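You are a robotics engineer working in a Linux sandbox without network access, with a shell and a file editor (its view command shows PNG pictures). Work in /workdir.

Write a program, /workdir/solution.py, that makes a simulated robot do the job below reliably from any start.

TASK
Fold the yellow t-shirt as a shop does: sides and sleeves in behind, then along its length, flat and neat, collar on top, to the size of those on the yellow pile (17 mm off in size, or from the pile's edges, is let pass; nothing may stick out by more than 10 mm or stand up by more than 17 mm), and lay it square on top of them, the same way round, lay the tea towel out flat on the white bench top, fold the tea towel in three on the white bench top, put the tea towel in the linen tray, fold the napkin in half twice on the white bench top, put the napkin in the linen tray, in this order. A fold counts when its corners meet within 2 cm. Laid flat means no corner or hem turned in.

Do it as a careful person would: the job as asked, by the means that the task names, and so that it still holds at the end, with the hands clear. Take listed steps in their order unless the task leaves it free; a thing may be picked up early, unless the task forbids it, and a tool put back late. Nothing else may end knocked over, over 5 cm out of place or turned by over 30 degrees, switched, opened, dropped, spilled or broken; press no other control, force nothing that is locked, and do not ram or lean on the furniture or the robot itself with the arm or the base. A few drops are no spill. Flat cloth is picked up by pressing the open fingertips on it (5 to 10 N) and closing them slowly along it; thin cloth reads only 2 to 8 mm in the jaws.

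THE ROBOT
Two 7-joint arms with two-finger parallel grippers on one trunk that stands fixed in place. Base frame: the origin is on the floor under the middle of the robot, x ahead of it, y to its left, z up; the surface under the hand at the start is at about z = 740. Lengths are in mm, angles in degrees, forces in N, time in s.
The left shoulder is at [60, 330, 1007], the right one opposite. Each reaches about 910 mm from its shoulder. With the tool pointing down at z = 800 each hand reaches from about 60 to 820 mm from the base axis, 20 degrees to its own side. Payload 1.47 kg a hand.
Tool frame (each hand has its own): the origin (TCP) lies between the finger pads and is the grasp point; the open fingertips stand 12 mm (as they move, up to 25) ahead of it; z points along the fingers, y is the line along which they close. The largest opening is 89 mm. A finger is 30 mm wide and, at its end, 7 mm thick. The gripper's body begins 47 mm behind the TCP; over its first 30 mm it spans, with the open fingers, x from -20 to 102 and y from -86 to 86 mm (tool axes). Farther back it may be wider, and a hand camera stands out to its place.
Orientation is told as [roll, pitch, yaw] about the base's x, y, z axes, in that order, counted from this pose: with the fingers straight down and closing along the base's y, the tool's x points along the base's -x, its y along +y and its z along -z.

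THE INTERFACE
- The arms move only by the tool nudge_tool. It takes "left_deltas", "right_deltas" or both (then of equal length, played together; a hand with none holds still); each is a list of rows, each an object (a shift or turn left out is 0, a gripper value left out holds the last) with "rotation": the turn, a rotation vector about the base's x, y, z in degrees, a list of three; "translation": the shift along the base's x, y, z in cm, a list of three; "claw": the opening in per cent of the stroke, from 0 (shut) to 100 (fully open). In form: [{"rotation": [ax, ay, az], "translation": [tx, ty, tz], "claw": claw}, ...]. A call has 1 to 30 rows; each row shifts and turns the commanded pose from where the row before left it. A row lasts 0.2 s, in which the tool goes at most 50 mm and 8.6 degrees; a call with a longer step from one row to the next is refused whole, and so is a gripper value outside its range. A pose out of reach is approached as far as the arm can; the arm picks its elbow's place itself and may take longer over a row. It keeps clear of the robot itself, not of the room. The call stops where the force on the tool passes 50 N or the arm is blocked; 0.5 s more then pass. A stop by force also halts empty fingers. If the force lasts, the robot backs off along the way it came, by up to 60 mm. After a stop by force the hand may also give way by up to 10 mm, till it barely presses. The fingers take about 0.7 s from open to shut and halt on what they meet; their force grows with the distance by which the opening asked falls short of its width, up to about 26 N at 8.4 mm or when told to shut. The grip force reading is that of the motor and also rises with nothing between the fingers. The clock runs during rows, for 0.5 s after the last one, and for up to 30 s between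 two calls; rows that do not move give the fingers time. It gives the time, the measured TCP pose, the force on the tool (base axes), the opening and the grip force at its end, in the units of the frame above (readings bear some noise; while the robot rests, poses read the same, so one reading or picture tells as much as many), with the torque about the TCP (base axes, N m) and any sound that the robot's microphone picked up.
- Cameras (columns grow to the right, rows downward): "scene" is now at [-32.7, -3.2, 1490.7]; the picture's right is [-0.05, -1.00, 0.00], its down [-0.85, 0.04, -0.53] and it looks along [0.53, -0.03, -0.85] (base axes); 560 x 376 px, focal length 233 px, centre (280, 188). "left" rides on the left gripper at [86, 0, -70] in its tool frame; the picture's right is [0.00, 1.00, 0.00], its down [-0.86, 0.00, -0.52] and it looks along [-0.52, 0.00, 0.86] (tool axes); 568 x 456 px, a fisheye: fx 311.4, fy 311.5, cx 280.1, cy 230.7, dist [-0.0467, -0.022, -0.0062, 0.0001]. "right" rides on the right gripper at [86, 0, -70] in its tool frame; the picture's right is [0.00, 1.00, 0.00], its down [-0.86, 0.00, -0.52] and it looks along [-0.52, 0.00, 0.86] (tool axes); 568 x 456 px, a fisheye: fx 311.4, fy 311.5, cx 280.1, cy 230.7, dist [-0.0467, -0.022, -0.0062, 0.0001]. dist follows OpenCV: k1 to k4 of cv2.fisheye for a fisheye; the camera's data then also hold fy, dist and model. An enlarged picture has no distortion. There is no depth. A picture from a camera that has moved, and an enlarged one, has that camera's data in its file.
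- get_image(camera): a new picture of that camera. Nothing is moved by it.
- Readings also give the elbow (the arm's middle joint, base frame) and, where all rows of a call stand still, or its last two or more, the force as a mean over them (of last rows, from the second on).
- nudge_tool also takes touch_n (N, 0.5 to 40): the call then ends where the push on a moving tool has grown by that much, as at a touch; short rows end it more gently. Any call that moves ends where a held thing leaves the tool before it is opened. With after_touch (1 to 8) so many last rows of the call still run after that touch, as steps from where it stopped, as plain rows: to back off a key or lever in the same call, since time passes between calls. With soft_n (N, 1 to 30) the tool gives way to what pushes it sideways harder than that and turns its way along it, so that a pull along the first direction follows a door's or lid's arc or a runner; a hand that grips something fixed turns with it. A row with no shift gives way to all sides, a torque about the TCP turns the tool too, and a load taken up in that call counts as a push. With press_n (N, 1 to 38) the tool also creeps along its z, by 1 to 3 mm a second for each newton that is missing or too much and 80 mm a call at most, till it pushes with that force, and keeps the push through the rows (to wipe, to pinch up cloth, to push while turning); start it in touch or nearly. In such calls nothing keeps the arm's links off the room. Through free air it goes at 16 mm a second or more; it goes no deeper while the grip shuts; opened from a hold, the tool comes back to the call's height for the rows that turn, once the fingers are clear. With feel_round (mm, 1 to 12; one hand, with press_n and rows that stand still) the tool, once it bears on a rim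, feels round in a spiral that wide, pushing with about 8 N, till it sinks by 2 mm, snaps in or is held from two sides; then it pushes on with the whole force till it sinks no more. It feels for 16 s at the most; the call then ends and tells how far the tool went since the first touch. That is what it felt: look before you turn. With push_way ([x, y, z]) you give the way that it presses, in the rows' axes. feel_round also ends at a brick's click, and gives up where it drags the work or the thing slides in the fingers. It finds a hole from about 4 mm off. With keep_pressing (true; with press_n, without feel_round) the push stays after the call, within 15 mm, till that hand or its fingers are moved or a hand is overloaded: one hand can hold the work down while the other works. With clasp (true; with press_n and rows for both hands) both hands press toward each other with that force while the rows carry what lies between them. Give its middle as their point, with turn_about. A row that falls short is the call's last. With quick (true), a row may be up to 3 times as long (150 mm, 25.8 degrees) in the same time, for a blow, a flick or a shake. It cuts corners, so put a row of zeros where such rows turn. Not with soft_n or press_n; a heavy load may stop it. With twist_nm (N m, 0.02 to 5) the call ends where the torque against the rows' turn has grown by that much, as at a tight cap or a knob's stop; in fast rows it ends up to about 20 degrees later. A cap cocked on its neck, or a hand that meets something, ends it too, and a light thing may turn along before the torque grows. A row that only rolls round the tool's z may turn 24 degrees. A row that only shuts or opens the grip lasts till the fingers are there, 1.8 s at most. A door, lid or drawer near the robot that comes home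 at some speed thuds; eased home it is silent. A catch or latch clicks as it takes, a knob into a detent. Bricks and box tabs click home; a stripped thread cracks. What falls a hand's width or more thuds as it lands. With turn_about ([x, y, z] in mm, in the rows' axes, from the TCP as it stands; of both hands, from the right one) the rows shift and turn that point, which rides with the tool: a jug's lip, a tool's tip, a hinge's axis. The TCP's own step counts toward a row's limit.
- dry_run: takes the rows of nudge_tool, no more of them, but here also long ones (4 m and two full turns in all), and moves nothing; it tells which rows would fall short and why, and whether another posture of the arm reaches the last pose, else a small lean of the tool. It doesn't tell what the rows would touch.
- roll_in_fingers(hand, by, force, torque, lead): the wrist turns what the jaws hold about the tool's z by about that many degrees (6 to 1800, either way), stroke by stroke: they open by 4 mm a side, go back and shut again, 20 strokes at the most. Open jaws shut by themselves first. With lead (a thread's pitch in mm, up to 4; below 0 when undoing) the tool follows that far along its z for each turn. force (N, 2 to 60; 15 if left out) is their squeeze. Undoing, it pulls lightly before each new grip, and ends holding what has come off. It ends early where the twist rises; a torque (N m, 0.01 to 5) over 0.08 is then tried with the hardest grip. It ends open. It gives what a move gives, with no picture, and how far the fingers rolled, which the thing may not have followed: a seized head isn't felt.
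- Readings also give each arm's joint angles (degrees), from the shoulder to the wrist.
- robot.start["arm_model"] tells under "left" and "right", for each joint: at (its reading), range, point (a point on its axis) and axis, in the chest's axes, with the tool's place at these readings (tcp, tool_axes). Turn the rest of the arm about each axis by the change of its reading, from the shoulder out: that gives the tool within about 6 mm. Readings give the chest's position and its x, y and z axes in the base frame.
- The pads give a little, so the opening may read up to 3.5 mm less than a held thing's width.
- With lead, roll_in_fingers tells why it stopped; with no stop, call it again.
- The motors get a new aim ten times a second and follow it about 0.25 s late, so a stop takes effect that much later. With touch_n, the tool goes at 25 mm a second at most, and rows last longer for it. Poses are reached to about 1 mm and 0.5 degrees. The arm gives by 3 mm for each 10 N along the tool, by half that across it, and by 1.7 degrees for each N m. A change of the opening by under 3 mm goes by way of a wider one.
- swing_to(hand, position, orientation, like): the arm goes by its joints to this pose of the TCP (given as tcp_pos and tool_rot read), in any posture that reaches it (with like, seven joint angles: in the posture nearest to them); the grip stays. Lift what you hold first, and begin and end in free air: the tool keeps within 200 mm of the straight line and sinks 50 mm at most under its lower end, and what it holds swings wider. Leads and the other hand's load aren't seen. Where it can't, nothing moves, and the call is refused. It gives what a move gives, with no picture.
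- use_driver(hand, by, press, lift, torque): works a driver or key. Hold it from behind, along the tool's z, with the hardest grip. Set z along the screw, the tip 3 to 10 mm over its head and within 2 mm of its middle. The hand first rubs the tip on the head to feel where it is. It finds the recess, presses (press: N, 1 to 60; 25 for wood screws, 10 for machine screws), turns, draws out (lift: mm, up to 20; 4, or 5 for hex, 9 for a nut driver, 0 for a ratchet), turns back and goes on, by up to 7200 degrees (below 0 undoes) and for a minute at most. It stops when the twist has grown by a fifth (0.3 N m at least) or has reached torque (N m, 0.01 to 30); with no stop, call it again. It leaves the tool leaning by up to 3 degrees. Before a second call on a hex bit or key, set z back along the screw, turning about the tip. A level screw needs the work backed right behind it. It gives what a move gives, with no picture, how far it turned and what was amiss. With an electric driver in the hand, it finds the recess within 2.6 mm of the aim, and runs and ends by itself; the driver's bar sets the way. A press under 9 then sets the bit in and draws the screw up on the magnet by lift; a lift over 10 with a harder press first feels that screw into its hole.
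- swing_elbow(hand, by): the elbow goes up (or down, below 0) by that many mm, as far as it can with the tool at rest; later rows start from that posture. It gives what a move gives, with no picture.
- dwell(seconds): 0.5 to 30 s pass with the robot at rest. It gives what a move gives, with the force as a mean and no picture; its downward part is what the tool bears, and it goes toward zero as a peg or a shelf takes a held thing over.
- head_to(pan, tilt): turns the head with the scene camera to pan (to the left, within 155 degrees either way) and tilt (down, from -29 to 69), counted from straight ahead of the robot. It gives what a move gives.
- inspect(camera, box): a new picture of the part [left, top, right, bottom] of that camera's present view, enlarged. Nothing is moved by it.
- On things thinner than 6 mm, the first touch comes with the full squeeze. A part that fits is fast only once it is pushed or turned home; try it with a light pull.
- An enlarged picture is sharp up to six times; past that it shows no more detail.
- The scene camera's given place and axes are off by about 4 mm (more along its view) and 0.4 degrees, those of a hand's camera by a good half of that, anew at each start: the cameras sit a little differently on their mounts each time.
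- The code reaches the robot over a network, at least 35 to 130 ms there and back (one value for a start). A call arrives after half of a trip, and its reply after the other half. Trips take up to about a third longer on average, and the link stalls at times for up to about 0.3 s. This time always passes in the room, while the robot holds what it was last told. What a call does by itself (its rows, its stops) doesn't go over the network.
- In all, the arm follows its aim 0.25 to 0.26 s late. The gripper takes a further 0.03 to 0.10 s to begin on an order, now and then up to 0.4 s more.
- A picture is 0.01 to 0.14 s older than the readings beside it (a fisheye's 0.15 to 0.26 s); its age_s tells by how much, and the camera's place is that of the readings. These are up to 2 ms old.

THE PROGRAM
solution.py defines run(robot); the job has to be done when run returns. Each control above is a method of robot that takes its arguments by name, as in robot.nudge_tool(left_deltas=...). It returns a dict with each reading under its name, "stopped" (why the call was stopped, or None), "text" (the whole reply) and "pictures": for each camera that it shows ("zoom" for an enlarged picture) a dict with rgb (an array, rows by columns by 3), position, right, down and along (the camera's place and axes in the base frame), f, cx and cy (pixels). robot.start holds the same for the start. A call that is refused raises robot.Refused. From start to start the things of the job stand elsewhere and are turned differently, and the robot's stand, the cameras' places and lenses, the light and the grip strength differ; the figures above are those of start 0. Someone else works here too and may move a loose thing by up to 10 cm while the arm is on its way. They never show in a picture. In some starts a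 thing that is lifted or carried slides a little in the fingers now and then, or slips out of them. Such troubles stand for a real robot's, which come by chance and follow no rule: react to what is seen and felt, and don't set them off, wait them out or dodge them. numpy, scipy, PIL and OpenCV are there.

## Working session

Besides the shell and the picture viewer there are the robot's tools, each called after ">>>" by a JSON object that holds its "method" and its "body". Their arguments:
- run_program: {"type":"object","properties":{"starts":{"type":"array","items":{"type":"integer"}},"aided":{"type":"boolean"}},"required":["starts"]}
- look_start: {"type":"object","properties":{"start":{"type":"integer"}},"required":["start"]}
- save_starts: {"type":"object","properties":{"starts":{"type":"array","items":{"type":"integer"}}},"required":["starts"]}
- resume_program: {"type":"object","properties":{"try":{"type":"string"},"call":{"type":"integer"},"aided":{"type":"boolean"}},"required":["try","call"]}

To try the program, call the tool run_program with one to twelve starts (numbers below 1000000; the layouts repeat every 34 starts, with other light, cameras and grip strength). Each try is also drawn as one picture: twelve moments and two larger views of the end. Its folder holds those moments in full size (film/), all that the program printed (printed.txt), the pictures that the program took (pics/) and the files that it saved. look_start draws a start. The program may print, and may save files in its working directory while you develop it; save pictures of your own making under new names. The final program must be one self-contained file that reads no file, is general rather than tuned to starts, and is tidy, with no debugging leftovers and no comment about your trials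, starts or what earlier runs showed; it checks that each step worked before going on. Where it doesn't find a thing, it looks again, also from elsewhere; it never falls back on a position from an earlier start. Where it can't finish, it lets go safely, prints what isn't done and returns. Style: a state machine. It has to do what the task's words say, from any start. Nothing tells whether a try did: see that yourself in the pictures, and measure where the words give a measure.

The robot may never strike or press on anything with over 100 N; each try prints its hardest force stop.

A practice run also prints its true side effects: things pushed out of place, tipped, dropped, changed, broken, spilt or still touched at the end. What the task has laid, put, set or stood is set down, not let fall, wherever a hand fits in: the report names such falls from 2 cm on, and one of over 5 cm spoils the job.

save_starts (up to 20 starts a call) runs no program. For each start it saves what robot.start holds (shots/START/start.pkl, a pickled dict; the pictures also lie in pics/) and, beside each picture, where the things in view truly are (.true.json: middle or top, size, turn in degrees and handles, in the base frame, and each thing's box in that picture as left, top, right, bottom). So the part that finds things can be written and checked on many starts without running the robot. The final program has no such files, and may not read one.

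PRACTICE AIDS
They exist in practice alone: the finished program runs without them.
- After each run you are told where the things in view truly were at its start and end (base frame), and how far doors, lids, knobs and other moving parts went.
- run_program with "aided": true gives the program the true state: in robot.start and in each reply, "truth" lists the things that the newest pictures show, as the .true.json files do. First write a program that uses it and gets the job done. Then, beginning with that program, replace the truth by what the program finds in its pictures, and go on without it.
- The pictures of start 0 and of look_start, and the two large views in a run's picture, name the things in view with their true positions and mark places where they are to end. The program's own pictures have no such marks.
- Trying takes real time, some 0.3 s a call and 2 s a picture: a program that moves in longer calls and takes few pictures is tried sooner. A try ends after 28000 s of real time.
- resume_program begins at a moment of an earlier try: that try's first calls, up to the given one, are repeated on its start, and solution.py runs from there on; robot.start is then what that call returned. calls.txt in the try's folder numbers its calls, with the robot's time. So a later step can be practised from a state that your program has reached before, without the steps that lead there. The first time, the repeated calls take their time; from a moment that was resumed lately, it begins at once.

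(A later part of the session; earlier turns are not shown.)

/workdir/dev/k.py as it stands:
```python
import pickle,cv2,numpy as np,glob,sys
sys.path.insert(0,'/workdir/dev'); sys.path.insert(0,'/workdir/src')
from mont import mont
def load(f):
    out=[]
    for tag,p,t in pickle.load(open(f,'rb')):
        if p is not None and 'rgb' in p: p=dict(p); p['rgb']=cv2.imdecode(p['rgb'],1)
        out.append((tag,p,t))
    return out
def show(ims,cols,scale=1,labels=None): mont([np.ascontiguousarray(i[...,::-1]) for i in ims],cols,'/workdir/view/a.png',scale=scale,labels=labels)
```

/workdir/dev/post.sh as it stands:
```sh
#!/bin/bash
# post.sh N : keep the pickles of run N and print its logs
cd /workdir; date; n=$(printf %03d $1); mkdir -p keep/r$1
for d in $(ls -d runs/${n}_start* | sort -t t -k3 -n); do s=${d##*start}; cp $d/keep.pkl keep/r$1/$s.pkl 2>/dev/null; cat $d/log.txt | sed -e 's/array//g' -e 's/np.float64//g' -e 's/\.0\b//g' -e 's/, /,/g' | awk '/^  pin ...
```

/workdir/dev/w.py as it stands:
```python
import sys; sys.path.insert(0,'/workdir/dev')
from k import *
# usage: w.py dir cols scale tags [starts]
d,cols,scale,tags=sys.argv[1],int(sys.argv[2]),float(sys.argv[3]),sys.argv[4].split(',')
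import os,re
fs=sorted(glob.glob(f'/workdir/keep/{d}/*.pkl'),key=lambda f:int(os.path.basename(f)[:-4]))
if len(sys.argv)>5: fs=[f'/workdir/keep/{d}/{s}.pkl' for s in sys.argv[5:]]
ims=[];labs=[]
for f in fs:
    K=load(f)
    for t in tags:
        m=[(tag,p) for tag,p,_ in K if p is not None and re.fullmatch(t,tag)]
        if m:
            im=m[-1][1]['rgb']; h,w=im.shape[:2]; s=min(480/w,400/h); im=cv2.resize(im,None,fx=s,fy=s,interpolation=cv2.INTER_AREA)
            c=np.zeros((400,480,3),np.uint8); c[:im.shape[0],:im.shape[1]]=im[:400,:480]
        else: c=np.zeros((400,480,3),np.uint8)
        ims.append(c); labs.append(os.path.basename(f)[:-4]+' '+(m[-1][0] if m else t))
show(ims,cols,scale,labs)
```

>>> {"method": "run_program", "body": {"starts": [2,10,23,9,12,28,18,7,29,3,5,17], "aided": true}}

```text
start 2: the program ran to its end; ended at 82 s after 41 calls; force stops 0; side effects: none; picture: runs/031_start2/film.png
truly, at the start (base frame, mm): yellow t-shirt middle [456.0, 70.0, 742.0], its own corners (two of the hem, then the upper outer ends) [[224.0, 237.0, 742.0], [225.0, -96.0, 742.0], [571.0, -182.0, 743.0], [571.0, 323.0, 743.0]], the middle of its top edge [659.0, 70.0, 742.0], 100% lying open; tea towel middle [357.0, 433.0, 758.0], its own corners [[300.0, 500.0, 741.0], [387.0, 568.0, 752.0], [407.0, 317.0, 741.0], [280.0, 305.0, 741.0]], 28% lying open; white bench top top [565.0, 70.0, 740.0], turned 90.0 degrees; tray top [704.0, 574.0, 745.0], turned -97.0 degrees; napkin middle [363.0, -372.0, 740.0], its own corners [[196.0, -280.0, 740.0], [271.0, -539.0, 740.0], [530.0, -464.0, 740.0], [455.0, -205.0, 740.0]], 100% lying open; linen tray middle [704.0, 574.0, 755.0], turned -97.0 degrees; folded yellow t-shirt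 middle [754.0, -271.0, 771.0], turned -101.0 degrees; folded yellow t-shirt middle [761.0, -266.0, 750.0], turned -104.0 degrees
truly, at the end (base frame, mm): yellow t-shirt middle [456.0, 70.0, 742.0], its own corners (two of the hem, then the upper outer ends) [[224.0, 237.0, 742.0], [225.0, -96.0, 742.0], [571.0, -182.0, 743.0], [571.0, 323.0, 743.0]], the middle of its top edge [659.0, 70.0, 742.0], 100% lying open; tea towel middle [357.0, 433.0, 758.0], its own corners [[300.0, 500.0, 741.0], [387.0, 568.0, 752.0], [407.0, 317.0, 741.0], [280.0, 305.0, 741.0]], 28% lying open; white bench top top [565.0, 70.0, 740.0], turned 90.0 degrees; tray top [704.0, 574.0, 745.0], turned -97.0 degrees; napkin middle [317.0, -490.0, 742.0], its own corners [[195.0, -386.0, 740.0], [190.0, -588.0, 740.0], [455.0, -588.0, 740.0], [415.0, -361.0, 740.0]], 74% lying open; linen tray middle [704.0, 574.0, 755.0], turned -97.0 degrees

start 10: the program ran to its end; ended at 44 s after 26 calls; force stops 0; side effects: none; picture: runs/031_start10/film.png
truly, at the start (base frame, mm): yellow t-shirt middle [456.0, 70.0, 742.0], its own corners (two of the hem, then the upper outer ends) [[224.0, 237.0, 742.0], [225.0, -96.0, 742.0], [571.0, -182.0, 743.0], [571.0, 323.0, 743.0]], the middle of its top edge [659.0, 70.0, 742.0], 100% lying open; tea towel middle [357.0, 433.0, 758.0], its own corners [[300.0, 500.0, 741.0], [387.0, 568.0, 752.0], [407.0, 317.0, 741.0], [280.0, 305.0, 741.0]], 28% lying open; white bench top top [565.0, 70.0, 740.0], turned 90.0 degrees; tray top [679.0, 525.0, 745.0], turned -21.0 degrees; napkin middle [334.0, -362.0, 740.0], its own corners [[187.0, -241.0, 740.0], [213.0, -509.0, 740.0], [482.0, -483.0, 740.0], [455.0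, -214.0, 740.0]], 100% lying open; linen tray middle [679.0, 525.0, 755.0], turned -21.0 degrees
truly, at the end (base frame, mm): yellow t-shirt middle [456.0, 70.0, 742.0], its own corners (two of the hem, then the upper outer ends) [[224.0, 237.0, 742.0], [225.0, -96.0, 742.0], [571.0, -182.0, 743.0], [571.0, 323.0, 743.0]], the middle of its top edge [659.0, 70.0, 742.0], 100% lying open; tea towel middle [357.0, 433.0, 758.0], its own corners [[300.0, 500.0, 741.0], [387.0, 568.0, 752.0], [407.0, 317.0, 741.0], [280.0, 305.0, 741.0]], 28% lying open; white bench top top [565.0, 70.0, 740.0], turned 90.0 degrees; tray top [679.0, 525.0, 745.0], turned -21.0 degrees; napkin middle [339.0, -274.0, 742.0], its own corners [[213.0, -156.0, 740.0], [196.0, -370.0, 740.0], [466.0, -390.0, 740.0], [482.0, -181.0, 740.0]], 82% lying open; linen tray middle [679.0, 525.0, 755.0], turned -21.0 degrees; folded yellow t-shirt middle [709.0, -313.0, 771.0], turned -80.0 degrees; folded yellow t-shirt middle [713.0, -306.0, 750.0], turned -82.0 degrees

start 23: the program ran to its end; ended at 77 s after 42 calls; force stops 0; side effects: ew napkin is still touched; picture: runs/031_start23/film.png
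truly, at the start (base frame, mm): yellow t-shirt middle [456.0, 70.0, 742.0], its own corners (two of the hem, then the upper outer ends) [[225.0, 237.0, 742.0], [225.0, -96.0, 742.0], [571.0, -182.0, 743.0], [571.0, 322.0, 743.0]], the middle of its top edge [659.0, 70.0, 742.0], 100% lying open; tea towel middle [357.0, 433.0, 758.0], its own corners [[300.0, 500.0, 741.0], [388.0, 568.0, 752.0], [407.0, 317.0, 741.0], [280.0, 305.0, 741.0]], 28% lying open; white bench top top [565.0, 70.0, 740.0], turned 90.0 degrees; tray top [743.0, 610.0, 745.0], turned -86.0 degrees; napkin middle [367.0, -362.0, 740.0], its own corners [[225.0, -234.0, 740.0], [239.0, -504.0, 740.0], [509.0, -490.0, 740.0], [495.0, -220.0, 740.0]], 100% lying open
truly, at the end (base frame, mm): yellow t-shirt middle [456.0, 70.0, 742.0], its own corners (two of the hem, then the upper outer ends) [[225.0, 237.0, 742.0], [225.0, -96.0, 742.0], [571.0, -182.0, 743.0], [571.0, 322.0, 743.0]], the middle of its top edge [659.0, 70.0, 742.0], 100% lying open; tea towel middle [357.0, 433.0, 758.0], its own corners [[300.0, 500.0, 741.0], [388.0, 568.0, 752.0], [407.0, 317.0, 741.0], [280.0, 305.0, 741.0]], 28% lying open; white bench top top [565.0, 70.0, 740.0], turned 90.0 degrees; tray top [743.0, 610.0, 745.0], turned -86.0 degrees; napkin middle [351.0, -492.0, 856.0], its own corners [[262.0, -417.0, 871.0], [331.0, -521.0, 1016.0], [283.0, -559.0, 765.0], [452.0, -474.0, 740.0]], 27% lying open; linen tray middle [743.0, 610.0, 755.0], turned -86.0 degrees

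start 9: the program ran to its end; ended at 76 s after 43 calls; force stops 0; side effects: ew napkin is still touched; picture: runs/031_start9/film.png
truly, at the start (base frame, mm): yellow t-shirt middle [456.0, 70.0, 742.0], its own corners (two of the hem, then the upper outer ends) [[224.0, 237.0, 742.0], [225.0, -96.0, 742.0], [571.0, -182.0, 743.0], [571.0, 323.0, 743.0]], the middle of its top edge [659.0, 70.0, 742.0], 100% lying open; tea towel middle [357.0, 433.0, 758.0], its own corners [[300.0, 500.0, 741.0], [387.0, 568.0, 752.0], [407.0, 317.0, 741.0], [280.0, 305.0, 741.0]], 28% lying open; white bench top top [565.0, 70.0, 740.0], turned 90.0 degrees; tray top [742.0, 691.0, 745.0], turned 101.0 degrees; napkin middle [345.0, -375.0, 740.0], its own corners [[186.0, -269.0, 740.0], [239.0, -534.0, 740.0], [504.0, -481.0, 740.0], [451.0, -216.0, 740.0]], 100% lying open
truly, at the end (base frame, mm): yellow t-shirt middle [456.0, 70.0, 742.0], its own corners (two of the hem, then the upper outer ends) [[224.0, 237.0, 742.0], [225.0, -96.0, 742.0], [571.0, -182.0, 743.0], [571.0, 323.0, 743.0]], the middle of its top edge [659.0, 70.0, 742.0], 100% lying open; tea towel middle [357.0, 433.0, 758.0], its own corners [[300.0, 500.0, 741.0], [387.0, 568.0, 752.0], [407.0, 317.0, 741.0], [280.0, 305.0, 741.0]], 28% lying open; white bench top top [565.0, 70.0, 740.0], turned 90.0 degrees; tray top [742.0, 691.0, 745.0], turned 101.0 degrees; napkin middle [345.0, -475.0, 846.0], its own corners [[235.0, -370.0, 819.0], [335.0, -519.0, 1002.0], [313.0, -594.0, 817.0], [412.0, -396.0, 740.0]], 26% lying open; linen tray middle [742.0, 691.0, 755.0], turned 101.0 degrees

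start 12: the program ran to its end; ended at 55 s after 28 calls; force stops 0; side effects: none; picture: runs/031_start12/film.png
truly, at the start (base frame, mm): yellow t-shirt middle [456.0, 70.0, 742.0], its own corners (two of the hem, then the upper outer ends) [[224.0, 237.0, 742.0], [225.0, -96.0, 742.0], [571.0, -182.0, 743.0], [571.0, 323.0, 743.0]], the middle of its top edge [659.0, 70.0, 742.0], 100% lying open; tea towel middle [357.0, 433.0, 758.0], its own corners [[300.0, 500.0, 741.0], [387.0, 568.0, 752.0], [407.0, 317.0, 741.0], [280.0, 305.0, 741.0]], 28% lying open; white bench top top [565.0, 70.0, 740.0], turned 90.0 degrees; tray top [727.0, 635.0, 745.0], turned -5.0 degrees; napkin middle [365.0, -383.0, 740.0], its own corners [[220.0, -259.0, 740.0], [241.0, -528.0, 740.0], [510.0, -507.0, 740.0], [489.0, -238.0, 740.0]], 100% lying open; folded yellow t-shirt middle [730.0, -322.0, 771.0], turned -56.0 degrees; linen tray middle [727.0, 635.0, 755.0], turned -5.0 degrees; folded yellow t-shirt middle [731.0, -314.0, 750.0], turned -59.0 degrees
truly, at the end (base frame, mm): yellow t-shirt middle [456.0, 70.0, 742.0], its own corners (two of the hem, then the upper outer ends) [[224.0, 237.0, 742.0], [225.0, -96.0, 742.0], [571.0, -182.0, 743.0], [571.0, 323.0, 743.0]], the middle of its top edge [659.0, 70.0, 742.0], 100% lying open; tea towel middle [357.0, 433.0, 758.0], its own corners [[300.0, 500.0, 741.0], [387.0, 568.0, 752.0], [407.0, 317.0, 741.0], [280.0, 305.0, 741.0]], 28% lying open; white bench top top [565.0, 70.0, 740.0], turned 90.0 degrees; tray top [727.0, 635.0, 745.0], turned -5.0 degrees; napkin middle [337.0, -276.0, 740.0], its own corners [[259.0, -128.0, 740.0], [217.0, -394.0, 740.0], [417.0, -424.0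, 740.0], [456.0, -157.0, 740.0]], 79% lying open; linen tray middle [727.0, 635.0, 755.0], turned -5.0 degrees; folded yellow t-shirt middle [730.0, -322.0, 771.0], turned -56.0 degrees; folded yellow t-shirt middle [731.0, -314.0, 750.0], turned -59.0 degrees

start 28: the program ran to its end; ended at 83 s after 43 calls; force stops 0; side effects: ew napkin is still touched; picture: runs/031_start28/film.png
truly, at the start (base frame, mm): yellow t-shirt middle [456.0, 70.0, 742.0], its own corners (two of the hem, then the upper outer ends) [[224.0, 237.0, 742.0], [225.0, -96.0, 742.0], [571.0, -182.0, 743.0], [571.0, 323.0, 743.0]], the middle of its top edge [659.0, 70.0, 742.0], 100% lying open; tea towel middle [357.0, 433.0, 758.0], its own corners [[300.0, 500.0, 741.0], [387.0, 568.0, 752.0], [407.0, 317.0, 741.0], [280.0, 305.0, 741.0]], 28% lying open; white bench top top [565.0, 70.0, 740.0], turned 90.0 degrees; tray top [731.0, 579.0, 745.0], turned -32.0 degrees; napkin middle [370.0, -380.0, 740.0], its own corners [[279.0, -212.0, 740.0], [202.0, -471.0, 740.0], [461.0, -548.0, 740.0], [538.0, -289.0, 740.0]], 100% lying open; linen tray middle [731.0, 579.0, 755.0], turned -32.0 degrees
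truly, at the end (base frame, mm): yellow t-shirt middle [456.0, 70.0, 742.0], its own corners (two of the hem, then the upper outer ends) [[224.0, 237.0, 742.0], [225.0, -96.0, 742.0], [571.0, -182.0, 743.0], [571.0, 323.0, 743.0]], the middle of its top edge [659.0, 70.0, 742.0], 100% lying open; tea towel middle [357.0, 433.0, 758.0], its own corners [[300.0, 500.0, 741.0], [387.0, 568.0, 752.0], [407.0, 317.0, 741.0], [280.0, 305.0, 741.0]], 28% lying open; white bench top top [565.0, 70.0, 740.0], turned 90.0 degrees; tray top [731.0, 579.0, 745.0], turned -32.0 degrees; napkin middle [335.0, -478.0, 862.0], its own corners [[246.0, -519.0, 811.0], [331.0, -517.0, 1018.0], [299.0, -553.0, 825.0], [367.0, -398.0, 740.0]], 21% lying open; linen tray middle [731.0, 579.0, 755.0], turned -32.0 degrees

start 18: the program ran to its end; ended at 76 s after 42 calls; force stops 0; side effects: none; picture: runs/031_start18/film.png
truly, at the start (base frame, mm): yellow t-shirt middle [456.0, 70.0, 742.0], its own corners (two of the hem, then the upper outer ends) [[224.0, 237.0, 742.0], [225.0, -96.0, 742.0], [571.0, -182.0, 743.0], [571.0, 323.0, 743.0]], the middle of its top edge [659.0, 70.0, 742.0], 100% lying open; tea towel middle [357.0, 433.0, 758.0], its own corners [[300.0, 500.0, 741.0], [387.0, 568.0, 752.0], [407.0, 317.0, 741.0], [280.0, 305.0, 741.0]], 28% lying open; white bench top top [565.0, 70.0, 740.0], turned 90.0 degrees; tray top [827.0, 401.0, 745.0], turned 88.0 degrees; napkin middle [399.0, -359.0, 740.0], its own corners [[246.0, -245.0, 740.0], [285.0, -512.0, 740.0], [552.0, -473.0, 740.0], [513.0, -206.0, 740.0]], 100% lying open
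truly, at the end (base frame, mm): yellow t-shirt middle [456.0, 70.0, 742.0], its own corners (two of the hem, then the upper outer ends) [[224.0, 237.0, 742.0], [225.0, -96.0, 742.0], [571.0, -182.0, 743.0], [571.0, 323.0, 743.0]], the middle of its top edge [659.0, 70.0, 742.0], 100% lying open; tea towel middle [357.0, 433.0, 758.0], its own corners [[300.0, 500.0, 741.0], [387.0, 568.0, 752.0], [407.0, 317.0, 741.0], [280.0, 305.0, 741.0]], 28% lying open; white bench top top [565.0, 70.0, 740.0], turned 90.0 degrees; tray top [827.0, 401.0, 745.0], turned 88.0 degrees; napkin middle [329.0, -506.0, 744.0], its own corners [[262.0, -387.0, 740.0], [194.0, -580.0, 740.0], [457.0, -603.0, 740.0], [392.0, -376.0, 740.0]], 65% lying open

start 7: the program ran to its end; ended at 87 s after 42 calls; force stops 0; side effects: ew napkin is still touched; picture: runs/031_start7/film.png
truly, at the start (base frame, mm): yellow t-shirt middle [456.0, 70.0, 742.0], its own corners (two of the hem, then the upper outer ends) [[225.0, 237.0, 742.0], [225.0, -96.0, 742.0], [571.0, -182.0, 743.0], [571.0, 322.0, 743.0]], the middle of its top edge [659.0, 70.0, 742.0], 100% lying open; tea towel middle [357.0, 433.0, 758.0], its own corners [[300.0, 500.0, 741.0], [388.0, 568.0, 752.0], [407.0, 317.0, 741.0], [280.0, 305.0, 741.0]], 28% lying open; white bench top top [565.0, 70.0, 740.0], turned 90.0 degrees; tray top [726.0, 598.0, 745.0], turned 84.0 degrees; napkin middle [359.0, -361.0, 740.0], its own corners [[248.0, -206.0, 740.0], [204.0, -472.0, 740.0], [470.0, -516.0, 740.0], [514.0, -250.0, 740.0]], 100% lying open
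truly, at the end (base frame, mm): yellow t-shirt middle [456.0, 70.0, 742.0], its own corners (two of the hem, then the upper outer ends) [[225.0, 237.0, 742.0], [225.0, -96.0, 742.0], [571.0, -182.0, 743.0], [571.0, 322.0, 743.0]], the middle of its top edge [659.0, 70.0, 742.0], 100% lying open; tea towel middle [357.0, 433.0, 758.0], its own corners [[300.0, 500.0, 741.0], [388.0, 568.0, 752.0], [407.0, 317.0, 741.0], [280.0, 305.0, 741.0]], 28% lying open; white bench top top [565.0, 70.0, 740.0], turned 90.0 degrees; tray top [726.0, 598.0, 745.0], turned 84.0 degrees; napkin middle [332.0, -478.0, 840.0], its own corners [[225.0, -549.0, 859.0], [338.0, -519.0, 993.0], [355.0, -554.0, 744.0], [337.0, -360.0, 740.0]], 29% lying open; linen tray middle [726.0, 598.0, 755.0], turned 84.0 degrees; folded yellow t-shirt middle [639.0, -356.0, 771.0], turned -81.0 degrees; folded yellow t-shirt middle [644.0, -349.0, 750.0], turned -84.0 degrees

start 29: the program ran to its end; ended at 83 s after 42 calls; force stops 0; side effects: ew napkin is still touched; picture: runs/031_start29/film.png
truly, at the start (base frame, mm): yellow t-shirt middle [456.0, 70.0, 742.0], its own corners (two of the hem, then the upper outer ends) [[225.0, 237.0, 742.0], [225.0, -96.0, 742.0], [571.0, -182.0, 743.0], [571.0, 322.0, 743.0]], the middle of its top edge [659.0, 70.0, 742.0], 100% lying open; tea towel middle [357.0, 433.0, 758.0], its own corners [[300.0, 500.0, 741.0], [388.0, 568.0, 752.0], [407.0, 317.0, 741.0], [280.0, 305.0, 741.0]], 28% lying open; white bench top top [565.0, 70.0, 740.0], turned 90.0 degrees; tray top [774.0, 616.0, 745.0], turned -75.0 degrees; napkin middle [385.0, -369.0, 740.0], its own corners [[231.0, -256.0, 740.0], [272.0, -523.0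, 740.0], [539.0, -482.0, 740.0], [498.0, -215.0, 740.0]], 100% lying open; folded yellow t-shirt middle [653.0, -318.0, 771.0], turned -84.0 degrees; folded yellow t-shirt middle [658.0, -311.0, 750.0], turned -87.0 degrees; linen tray middle [774.0, 616.0, 755.0], turned -75.0 degrees
truly, at the end (base frame, mm): yellow t-shirt middle [456.0, 70.0, 742.0], its own corners (two of the hem, then the upper outer ends) [[225.0, 237.0, 742.0], [225.0, -96.0, 742.0], [571.0, -182.0, 743.0], [571.0, 322.0, 743.0]], the middle of its top edge [659.0, 70.0, 742.0], 100% lying open; tea towel middle [357.0, 433.0, 758.0], its own corners [[300.0, 500.0, 741.0], [388.0, 568.0, 752.0], [407.0, 317.0, 741.0], [280.0, 305.0, 741.0]], 28% lying open; white bench top top [565.0, 70.0, 740.0], turned 90.0 degrees; tray top [774.0, 616.0, 745.0], turned -75.0 degrees; napkin middle [338.0, -475.0, 851.0], its own corners [[262.0, -508.0, 848.0], [331.0, -521.0, 1006.0], [317.0, -559.0, 756.0], [386.0, -384.0, 740.0]], 25% lying open; linen tray middle [774.0, 616.0, 755.0], turned -75.0 degrees; folded yellow t-shirt middle [653.0, -318.0, 771.0], turned -84.0 degrees

start 3: the program ran to its end; ended at 78 s after 34 calls; force stops 0; side effects: none; picture: runs/031_start3/film.png
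truly, at the start (base frame, mm): yellow t-shirt middle [456.0, 20.0, 742.0], its own corners (two of the hem, then the upper outer ends) [[224.0, 187.0, 742.0], [225.0, -146.0, 742.0], [571.0, -232.0, 743.0], [571.0, 273.0, 743.0]], the middle of its top edge [659.0, 20.0, 742.0], 100% lying open; tea towel middle [357.0, 383.0, 758.0], its own corners [[300.0, 450.0, 741.0], [387.0, 518.0, 752.0], [407.0, 267.0, 741.0], [280.0, 255.0, 741.0]], 28% lying open; white bench top top [565.0, 20.0, 740.0], turned 90.0 degrees; tray top [746.0, 478.0, 745.0], turned 84.0 degrees; napkin middle [367.0, -411.0, 740.0], its own corners [[239.0, -269.0, 740.0], [226.0, -539.0, 740.0], [495.0, -552.0, 740.0], [509.0, -283.0, 740.0]], 100% lying open; folded yellow t-shirt middle [645.0, -354.0, 771.0], turned -90.0 degrees; folded yellow t-shirt middle [651.0, -348.0, 750.0], turned -93.0 degrees
truly, at the end (base frame, mm): yellow t-shirt middle [881.0, 162.0, 774.0], its own corners (two of the hem, then the upper outer ends) [[786.0, 169.0, 742.0], [797.0, 115.0, 741.0], [849.0, 102.0, 741.0], [864.0, 177.0, 741.0]], the middle of its top edge [916.0, 209.0, 750.0], 16% lying open; tea towel middle [357.0, 383.0, 758.0], its own corners [[300.0, 450.0, 741.0], [387.0, 518.0, 752.0], [407.0, 267.0, 741.0], [280.0, 255.0, 741.0]], 28% lying open; white bench top top [565.0, 20.0, 740.0], turned 90.0 degrees; tray top [746.0, 478.0, 745.0], turned 84.0 degrees; napkin middle [399.0, -57.0, 740.0], its own corners [[303.0, 81.0, 740.0], [297.0, -188.0, 740.0], [492.0, -193.0, 740.0], [502.0, 70.0, 740.0]], 76% lying open; folded yellow t-shirt middle [645.0, -354.0, 771.0], turned -90.0 degrees; folded yellow t-shirt middle [651.0, -348.0, 750.0], turned -93.0 degrees; linen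 tray middle [746.0, 478.0, 755.0], turned 84.0 degrees

start 5: the program ran to its end; ended at 84 s after 34 calls; force stops 0; side effects: none; picture: runs/031_start5/film.png
truly, at the start (base frame, mm): yellow t-shirt middle [456.0, 20.0, 742.0], its own corners (two of the hem, then the upper outer ends) [[224.0, 187.0, 742.0], [225.0, -146.0, 742.0], [571.0, -232.0, 743.0], [571.0, 273.0, 743.0]], the middle of its top edge [659.0, 20.0, 742.0], 100% lying open; tea towel middle [357.0, 383.0, 758.0], its own corners [[300.0, 450.0, 741.0], [387.0, 518.0, 752.0], [407.0, 267.0, 741.0], [280.0, 255.0, 741.0]], 28% lying open; white bench top top [565.0, 20.0, 740.0], turned 90.0 degrees; tray top [640.0, 499.0, 745.0], turned 96.0 degrees; napkin middle [375.0, -413.0, 740.0], its own corners [[243.0, -275.0, 740.0], [238.0, -545.0, 740.0], [508.0, -550.0, 740.0], [513.0, -280.0, 740.0]], 100% lying open; linen tray middle [640.0, 499.0, 755.0], turned 96.0 degrees; folded yellow t-shirt middle [794.0, -233.0, 771.0], turned -95.0 degrees
truly, at the end (base frame, mm): yellow t-shirt middle [880.0, 159.0, 774.0], its own corners (two of the hem, then the upper outer ends) [[796.0, 184.0, 742.0], [819.0, 136.0, 741.0], [835.0, 112.0, 741.0], [852.0, 243.0, 741.0]], the middle of its top edge [920.0, 76.0, 774.0], 18% lying open; tea towel middle [357.0, 383.0, 758.0], its own corners [[300.0, 450.0, 741.0], [387.0, 518.0, 752.0], [407.0, 267.0, 741.0], [280.0, 255.0, 741.0]], 28% lying open; white bench top top [565.0, 20.0, 740.0], turned 90.0 degrees; tray top [640.0, 499.0, 745.0], turned 96.0 degrees; napkin middle [400.0, -57.0, 740.0], its own corners [[302.0, 79.0, 740.0], [300.0, -190.0, 740.0], [493.0, -196.0, 740.0], [505.0, 74.0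, 740.0]], 77% lying open; linen tray middle [640.0, 499.0, 755.0], turned 96.0 degrees

start 17: the program ran to its end; ended at 76 s after 34 calls; force stops 0; side effects: none; picture: runs/031_start17/film.png
truly, at the start (base frame, mm): yellow t-shirt middle [456.0, 20.0, 742.0], its own corners (two of the hem, then the upper outer ends) [[225.0, 187.0, 742.0], [225.0, -146.0, 742.0], [571.0, -232.0, 743.0], [571.0, 272.0, 743.0]], the middle of its top edge [659.0, 20.0, 742.0], 100% lying open; tea towel middle [357.0, 383.0, 758.0], its own corners [[300.0, 450.0, 741.0], [388.0, 518.0, 752.0], [407.0, 267.0, 741.0], [280.0, 255.0, 741.0]], 28% lying open; white bench top top [565.0, 20.0, 740.0], turned 90.0 degrees; tray top [673.0, 612.0, 745.0], turned -136.0 degrees; napkin middle [384.0, -412.0, 740.0], its own corners [[242.0, -284.0, 740.0], [256.0, -554.0, 740.0], [526.0, -540.0, 740.0], [512.0, -270.0, 740.0]], 100% lying open; linen tray middle [673.0, 612.0, 755.0], turned -136.0 degrees
truly, at the end (base frame, mm): yellow t-shirt middle [882.0, 169.0, 774.0], its own corners (two of the hem, then the upper outer ends) [[802.0, 193.0, 742.0], [812.0, 144.0, 741.0], [838.0, 124.0, 741.0], [871.0, 190.0, 741.0]], the middle of its top edge [938.0, 208.0, 748.0], 16% lying open; tea towel middle [357.0, 383.0, 758.0], its own corners [[300.0, 450.0, 741.0], [388.0, 518.0, 752.0], [407.0, 267.0, 741.0], [280.0, 255.0, 741.0]], 28% lying open; white bench top top [565.0, 20.0, 740.0], turned 90.0 degrees; tray top [673.0, 612.0, 745.0], turned -136.0 degrees; napkin middle [402.0, -55.0, 740.0], its own corners [[296.0, 76.0, 740.0], [308.0, -193.0, 740.0], [510.0, -181.0, 740.0], [495.0, 76.0, 740.0]], 75% lying open; linen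 tray middle [673.0, 612.0, 755.0], turned -136.0 degrees; folded yellow t-shirt middle [755.0, -325.0, 771.0], turned -59.0 degrees; folded yellow t-shirt middle [756.0, -316.0, 750.0], turned -61.0 degrees
```

```bash
cd /workdir; dev/post.sh 31 | sed -e 's/\[[0-9]*\/[0-9]*\] //' | cut -c1-170; python3 dev/w.py r31 6 0.55 'pre:r,in:r,up:r' 2 10 23 9 12 28 18 7
```

```text
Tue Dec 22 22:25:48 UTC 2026

L 2 p(l1.6 r1.5)
 MODE A pre [270,270,268,269] 0 post [195,269,195,269] 18
 corner [190,-587] 740
 j [-105.6,2.1,-17.9,153.3,52.4,85,-69.9]
 tip [187,-586,743]
 w 0.2 [-3.7,-0.1,2]
 up 0.2 18

L 3 p(l3.9 ) p(l0.2 r0)
 MODE D pre [270,270,262,267] 0 post [269,195,263,199] 1

L 5 p(l5.1 ) p(l0.3 r0)
 MODE D pre [270,270,270,270] 0 post [269,193,270,203] 0

L 7 p(l1.6 r1.8)
 MODE C pre [270,270,269,270] 0 post [200,269,196,269] 17
 corner [180,-598] 740
 j [-136.5,14.4,11,147.5,52.2,89,-73.6]
 tip [186,-598,739]
 w 1.5 [-5.2,-0.5,3.1]
 up 1.5 253

L 9 p(l0 r0)
 MODE B pre [270,269,269,270] 0 post [269,198,270,200] 1
 corner [173,-585] 740
 j [-114.7,-14.2,-2,159.3,49.2,74.5,-57.8]
 tip [187,-587,740]
 w 1.5 [-2.8,2.2,10.5]
 up 1.5 262

L 10 p(l1.2 r1.6)
 MODE A pre [270,270,271,271] 0 post [195,271,195,270] 18
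EXC Refused('it found no way there; nothing moved') ['File "solution.py",line 172,in swing','File "solution.py",line 1051,in _logged','File "solution.py",line 110,in call

L 12 p(l0.2 r0)
 MODE B pre [267,269,270,267] 0 post [269,202,270,200] 4
EXC Refused('it found no way there; nothing moved') ['File "solution.py",line 172,in swing','File "solution.py",line 1051,in _logged','File "solution.py",line 110,in call

L 17 p(l3.8 ) p(l0 r0)
 MODE D pre [269,270,257,267] 0 post [269,202,257,199] 0

L 18 p(l2 r2)
 MODE C pre [270,270,271,270] 0 post [196,270,197,270] 17
 corner [194,-580] 740
 j [-110.3,-24.1,0,162.5,45.4,68.7,-48.2]
 tip [186,-580,740]
 w 0 [-5.9,1.1,-0.6]
 up 0 22

L 23 p(l0 r0.3)
 MODE A pre [269,270,270,267] 0 post [203,270,201,269] 0
 corner [157,-596] 733
 j [-136.7,14.1,11,147.8,52,89,-73.4]
 tip [187,-595,738]
 w 2.2 [-8,0.9,8.3]
 up 1.6 276

L 28
  STOP  nudge_tool stopped in row 3 (right hand): the held thing left the tool; the commanded pose is now the measured one p(l0 r0.3)
 MODE B pre [268,270,268,267] 0 post [270,204,270,201] 4
 corner [158,-597] 727
 j [-112.8,3.6,-9.9,151.6,53,85,-69.5]
 tip [189,-596,741]
 w 1.6 [-8.8,1,-0.9]
 up 1.6 278

L 29 p(l1.7 r1.8)
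 MODE C pre [270,270,265,269] 0 post [196,270,192,269] 17
 corner [163,-592] 736
 j [-115.3,-8.1,-3.2,156.4,50.8,77.5,-61.6]
 tip [185,-591,740]
 w 1.9 [-1.2,1.4,6.6]
 up 1.5 266
```

View /workdir/view/a.png

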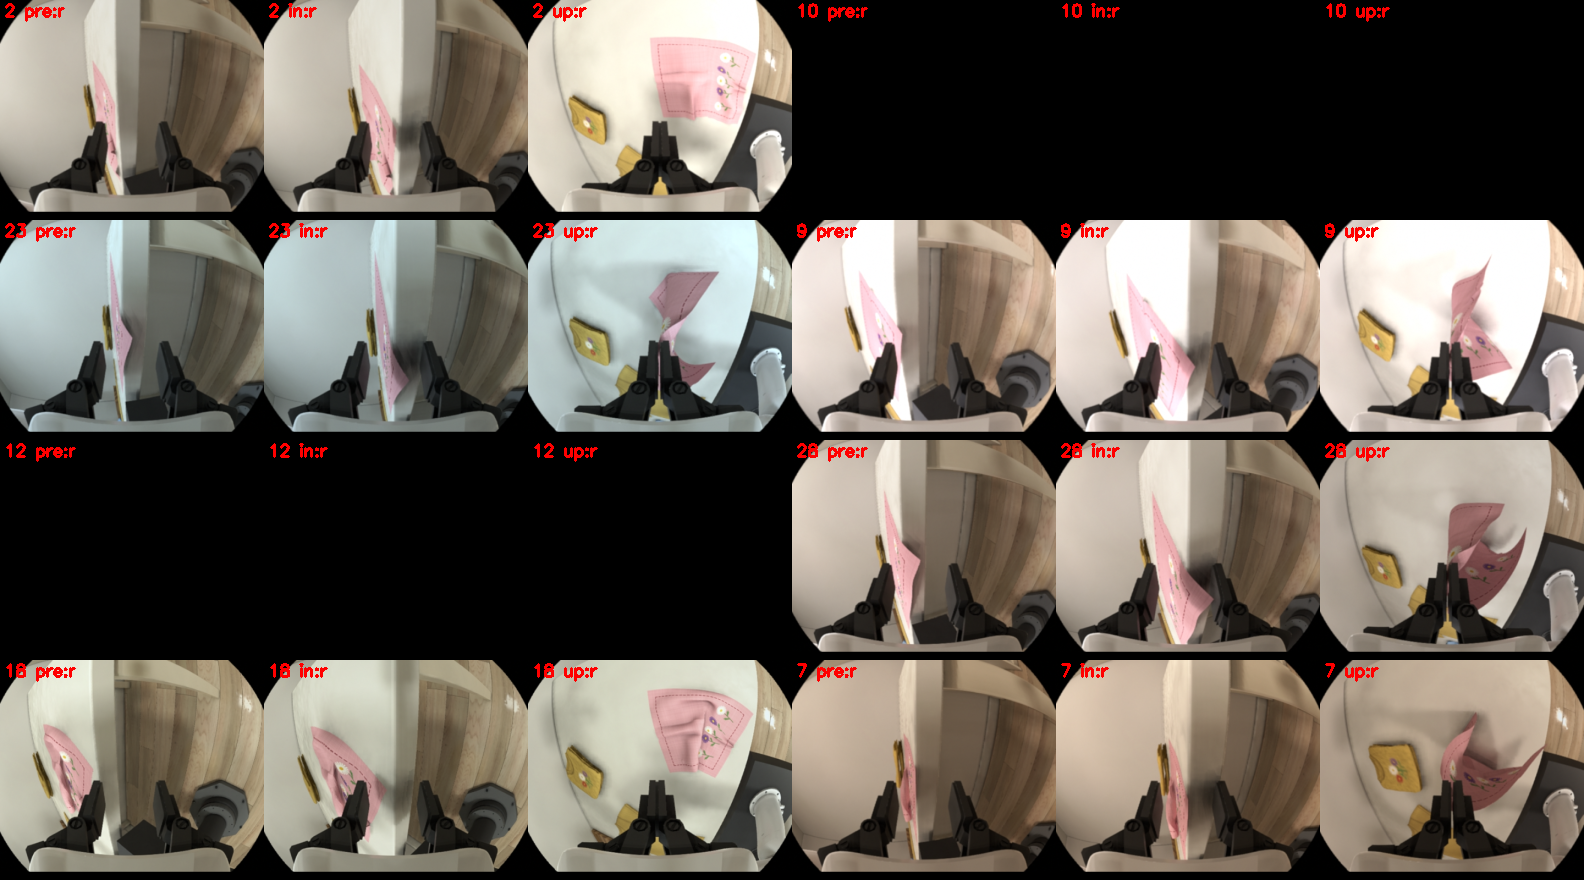

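```bash
cd /workdir; wc -l src/*.py; cat src/a_core.py
```

```text
  186 src/a_core.py
  278 src/b_vision.py
  121 src/c_cloth.py
  224 src/d_shirt.py
  143 src/e_linen.py
   83 src/f_napkin.py
 1035 total
"""Fold the t-shirt onto its pile, then fold the tea towel and the napkin into the linen tray.

Lengths are in mm and angles in degrees, in the base frame; heights count from the bench top.
A cloth is folded by pinching up a ridge along the fold line, lifting it and laying it over.
"""
import math

import cv2
import numpy as np
from scipy.optimize import least_squares
from scipy.spatial.transform import Rotation

HANDS = ("left", "right")
SIDE = {"left": 1, "right": -1}
SHOULDER = {hand: np.array([60.0, 330.0 * SIDE[hand], 1007.0]) for hand in HANDS}
WRIST_REACH = 628.0
STROKE = 89.0
BENCH_Z = 740.0
HELD = 0.6                                  # the jaws read more than this with cloth in them
STILL = {"translation": [0, 0, 0]}


class Failed(Exception):
    """A step did not work; the text tells what is amiss."""


class Halted(Exception):
    """The robot takes no more orders."""


# ---------------------------------------------------------------- geometry

def unit(degrees):
    return np.array([math.cos(math.radians(degrees)), math.sin(math.radians(degrees))])


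def bearing(vector):
    return math.degrees(math.atan2(vector[1], vector[0]))


def length(vector):
    return float(np.linalg.norm(vector))


def nearest(angle, to=0.0, period=360.0):
    """The angle, shifted by whole periods to lie nearest to another."""
    return to + (angle - to + period / 2) % period - period / 2


def orient(heading, tilt=0.0, roll=0.0):
    """Tool axes. The heading is the camera's side; the fingers close square to it.

    A tilt points the fingers toward the heading, a roll to its left.
    """
    return Rotation.from_euler("yxz", [-tilt, roll, heading], degrees=True).as_matrix() @ np.diag([1.0, -1.0, -1.0])


def tip_ahead(opening):
    return float(np.interp(opening, [0, 20, 35, 53, 70, 89], [25, 24.8, 23.8, 21.5, 17.8, 12]))


def wrist_distance(hand, position, axes):
    flange = position - axes[:, 2] * 247
    aside = SHOULDER[hand] - flange
    aside -= axes[:, 2] * (aside @ axes[:, 2])
    return length(flange + aside / length(aside) * 76 - SHOULDER[hand])


def within_reach(hand, xy, axes, place):
    """The pose place(axes), with the fingers leaning away from the shoulder as far as the reach needs."""
    hinge = np.r_[unit(bearing(np.asarray(xy) - SHOULDER[hand][:2]) - 90), 0]
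    for lean in range(0, 58, 2):
        leaning = Rotation.from_rotvec(hinge * lean, degrees=True).as_matrix() @ axes
        position = place(leaning)
        if wrist_distance(hand, position, leaning) <= WRIST_REACH:
            break
    return position, leaning


def pose(hand, xy, height, heading, tilt=0.0, roll=0.0, opening=3.0):
    """The pose with the fingertips over xy and their lowest corner at that height."""
    def place(axes):
        corner = 15 * abs(axes[2, 0]) + (opening / 2 + 7) * abs(axes[2, 1])
        return np.array([xy[0], xy[1], BENCH_Z + height + corner]) - axes[:, 2] * tip_ahead(opening)
    return within_reach(hand, xy, orient(heading, tilt, roll), place)


def viewpoint(hand, xy, height, heading, distance):
    """The pose from which the hand's camera sees a point clear of the fingers."""
    sight = np.array([-math.sin(math.radians(18)), 0, math.cos(math.radians(18))])
    def place(axes):
        return np.array([xy[0], xy[1], BENCH_Z + height]) - axes @ (sight * distance + [86, 0, -70])
    return within_reach(hand, xy, orient(heading, 18), place)


def roll_pitch_yaw(axes):
    return Rotation.from_matrix(axes @ orient(180)).as_euler("xyz", degrees=True)


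# ---------------------------------------------------------------- arms

class Arms:
    """Moves the two arms and keeps their latest readings."""

    def __init__(self, robot):
        self.robot = robot
        self.readings = dict(robot.start)

    def call(self, name, **arguments):
        reply = getattr(self.robot, name)(**arguments)
        self.readings.update(reply)
        if "cannot go on" in (reply.get("stopped") or ""):
            raise Halted(reply["stopped"])
        return reply

    def position(self, hand):
        return np.array(self.readings[hand + "_tcp_pos"], float)

    def axes(self, hand):
        return Rotation.from_euler("xyz", self.readings[hand + "_tool_rot"], degrees=True).as_matrix() @ orient(180)

    def opening(self, hand):
        return self.readings[hand + "_gripper_width"]

    def tip(self, hand):
        return self.position(hand) + self.axes(hand)[:, 2] * tip_ahead(self.opening(hand))

    def play(self, rows, **options):
        """Plays each hand's rows; returns why they were stopped, or None."""
        for first in range(0, len(next(iter(rows.values()))), 30):
            part = {hand + "_deltas": own[first:first + 30] for hand, own in rows.items()}
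            stopped = self.call("nudge_tool", **part, **options)["stopped"]
            if stopped:
                return stopped
        return None

    def move(self, steps, speed=200, turn=40, rest=0, **options):
        """Goes through steps, each {hand: (position, axes[, opening])}; None keeps a value."""
        now = {hand: (self.position(hand), self.axes(hand)) for hand in steps[0]}
        rows = {hand: [] for hand in now}
        for step in steps:
            legs, count = {}, 1
            for hand, goal in step.items():
                position, axes, opening = (tuple(goal) + (None, None))[:3]
                position = now[hand][0] if position is None else np.asarray(position, float)
                axes = now[hand][1] if axes is None else axes
                shift = position - now[hand][0]
                spin = Rotation.from_matrix(axes @ now[hand][1].T).as_rotvec(degrees=True)
                count = max(count, math.ceil(length(shift) / speed / 0.2), math.ceil(length(spin) / turn / 0.2))
                legs[hand], now[hand] = (shift, spin, opening), (position, axes)
            for hand, (shift, spin, opening) in legs.items():
                row = {"translation": (shift / count / 10).tolist(), "rotation": (spin / count).tolist()}
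                if opening is not None:
                    row["claw"] = claw(opening)
                rows[hand] += [row] * count
        return self.play({hand: own + [STILL] * rest for hand, own in rows.items()}, **options)

    def shift(self, hands, *offsets, **options):
        """Goes through offsets from the present positions; their y counts outward on each side."""
        return self.move([{hand: (self.position(hand) + np.multiply(offset, [1, SIDE[hand], 1]),) for hand in hands}
                          for offset in offsets], **options)

    def open(self, hands, opening):
        self.move([{hand: (None, None, opening) for hand in hands}], rest=1)

    def swing(self, hand, goal):
        """Goes through free air to a pose, with the elbow up."""
        position, axes = goal[:2]
        angles = roll_pitch_yaw(axes)
        wrist = bearing(position - axes[:, 2] * 150 - SHOULDER[hand])
        like = [-SIDE[hand] * wrist, 20, 0, 100, 0, 60, (SIDE[hand] * (angles[2] - wrist)) % 360 - 180]
        self.call("swing_to", hand=hand, position=np.asarray(position, float).tolist(), orientation=angles.tolist(),
                  like=[float(angle) for angle in like])

    def stow(self, hands=HANDS):
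        """Takes the hands out of the scene camera's way."""
        for hand in hands:
            goal = np.array([470.0, 500.0 * SIDE[hand], 1030.0])
            if length(self.position(hand) - goal) > 10:
                self.swing(hand, (goal, orient(0)))


def claw(opening):
    return float(np.clip(opening / STROKE * 100, 0, 100))
```

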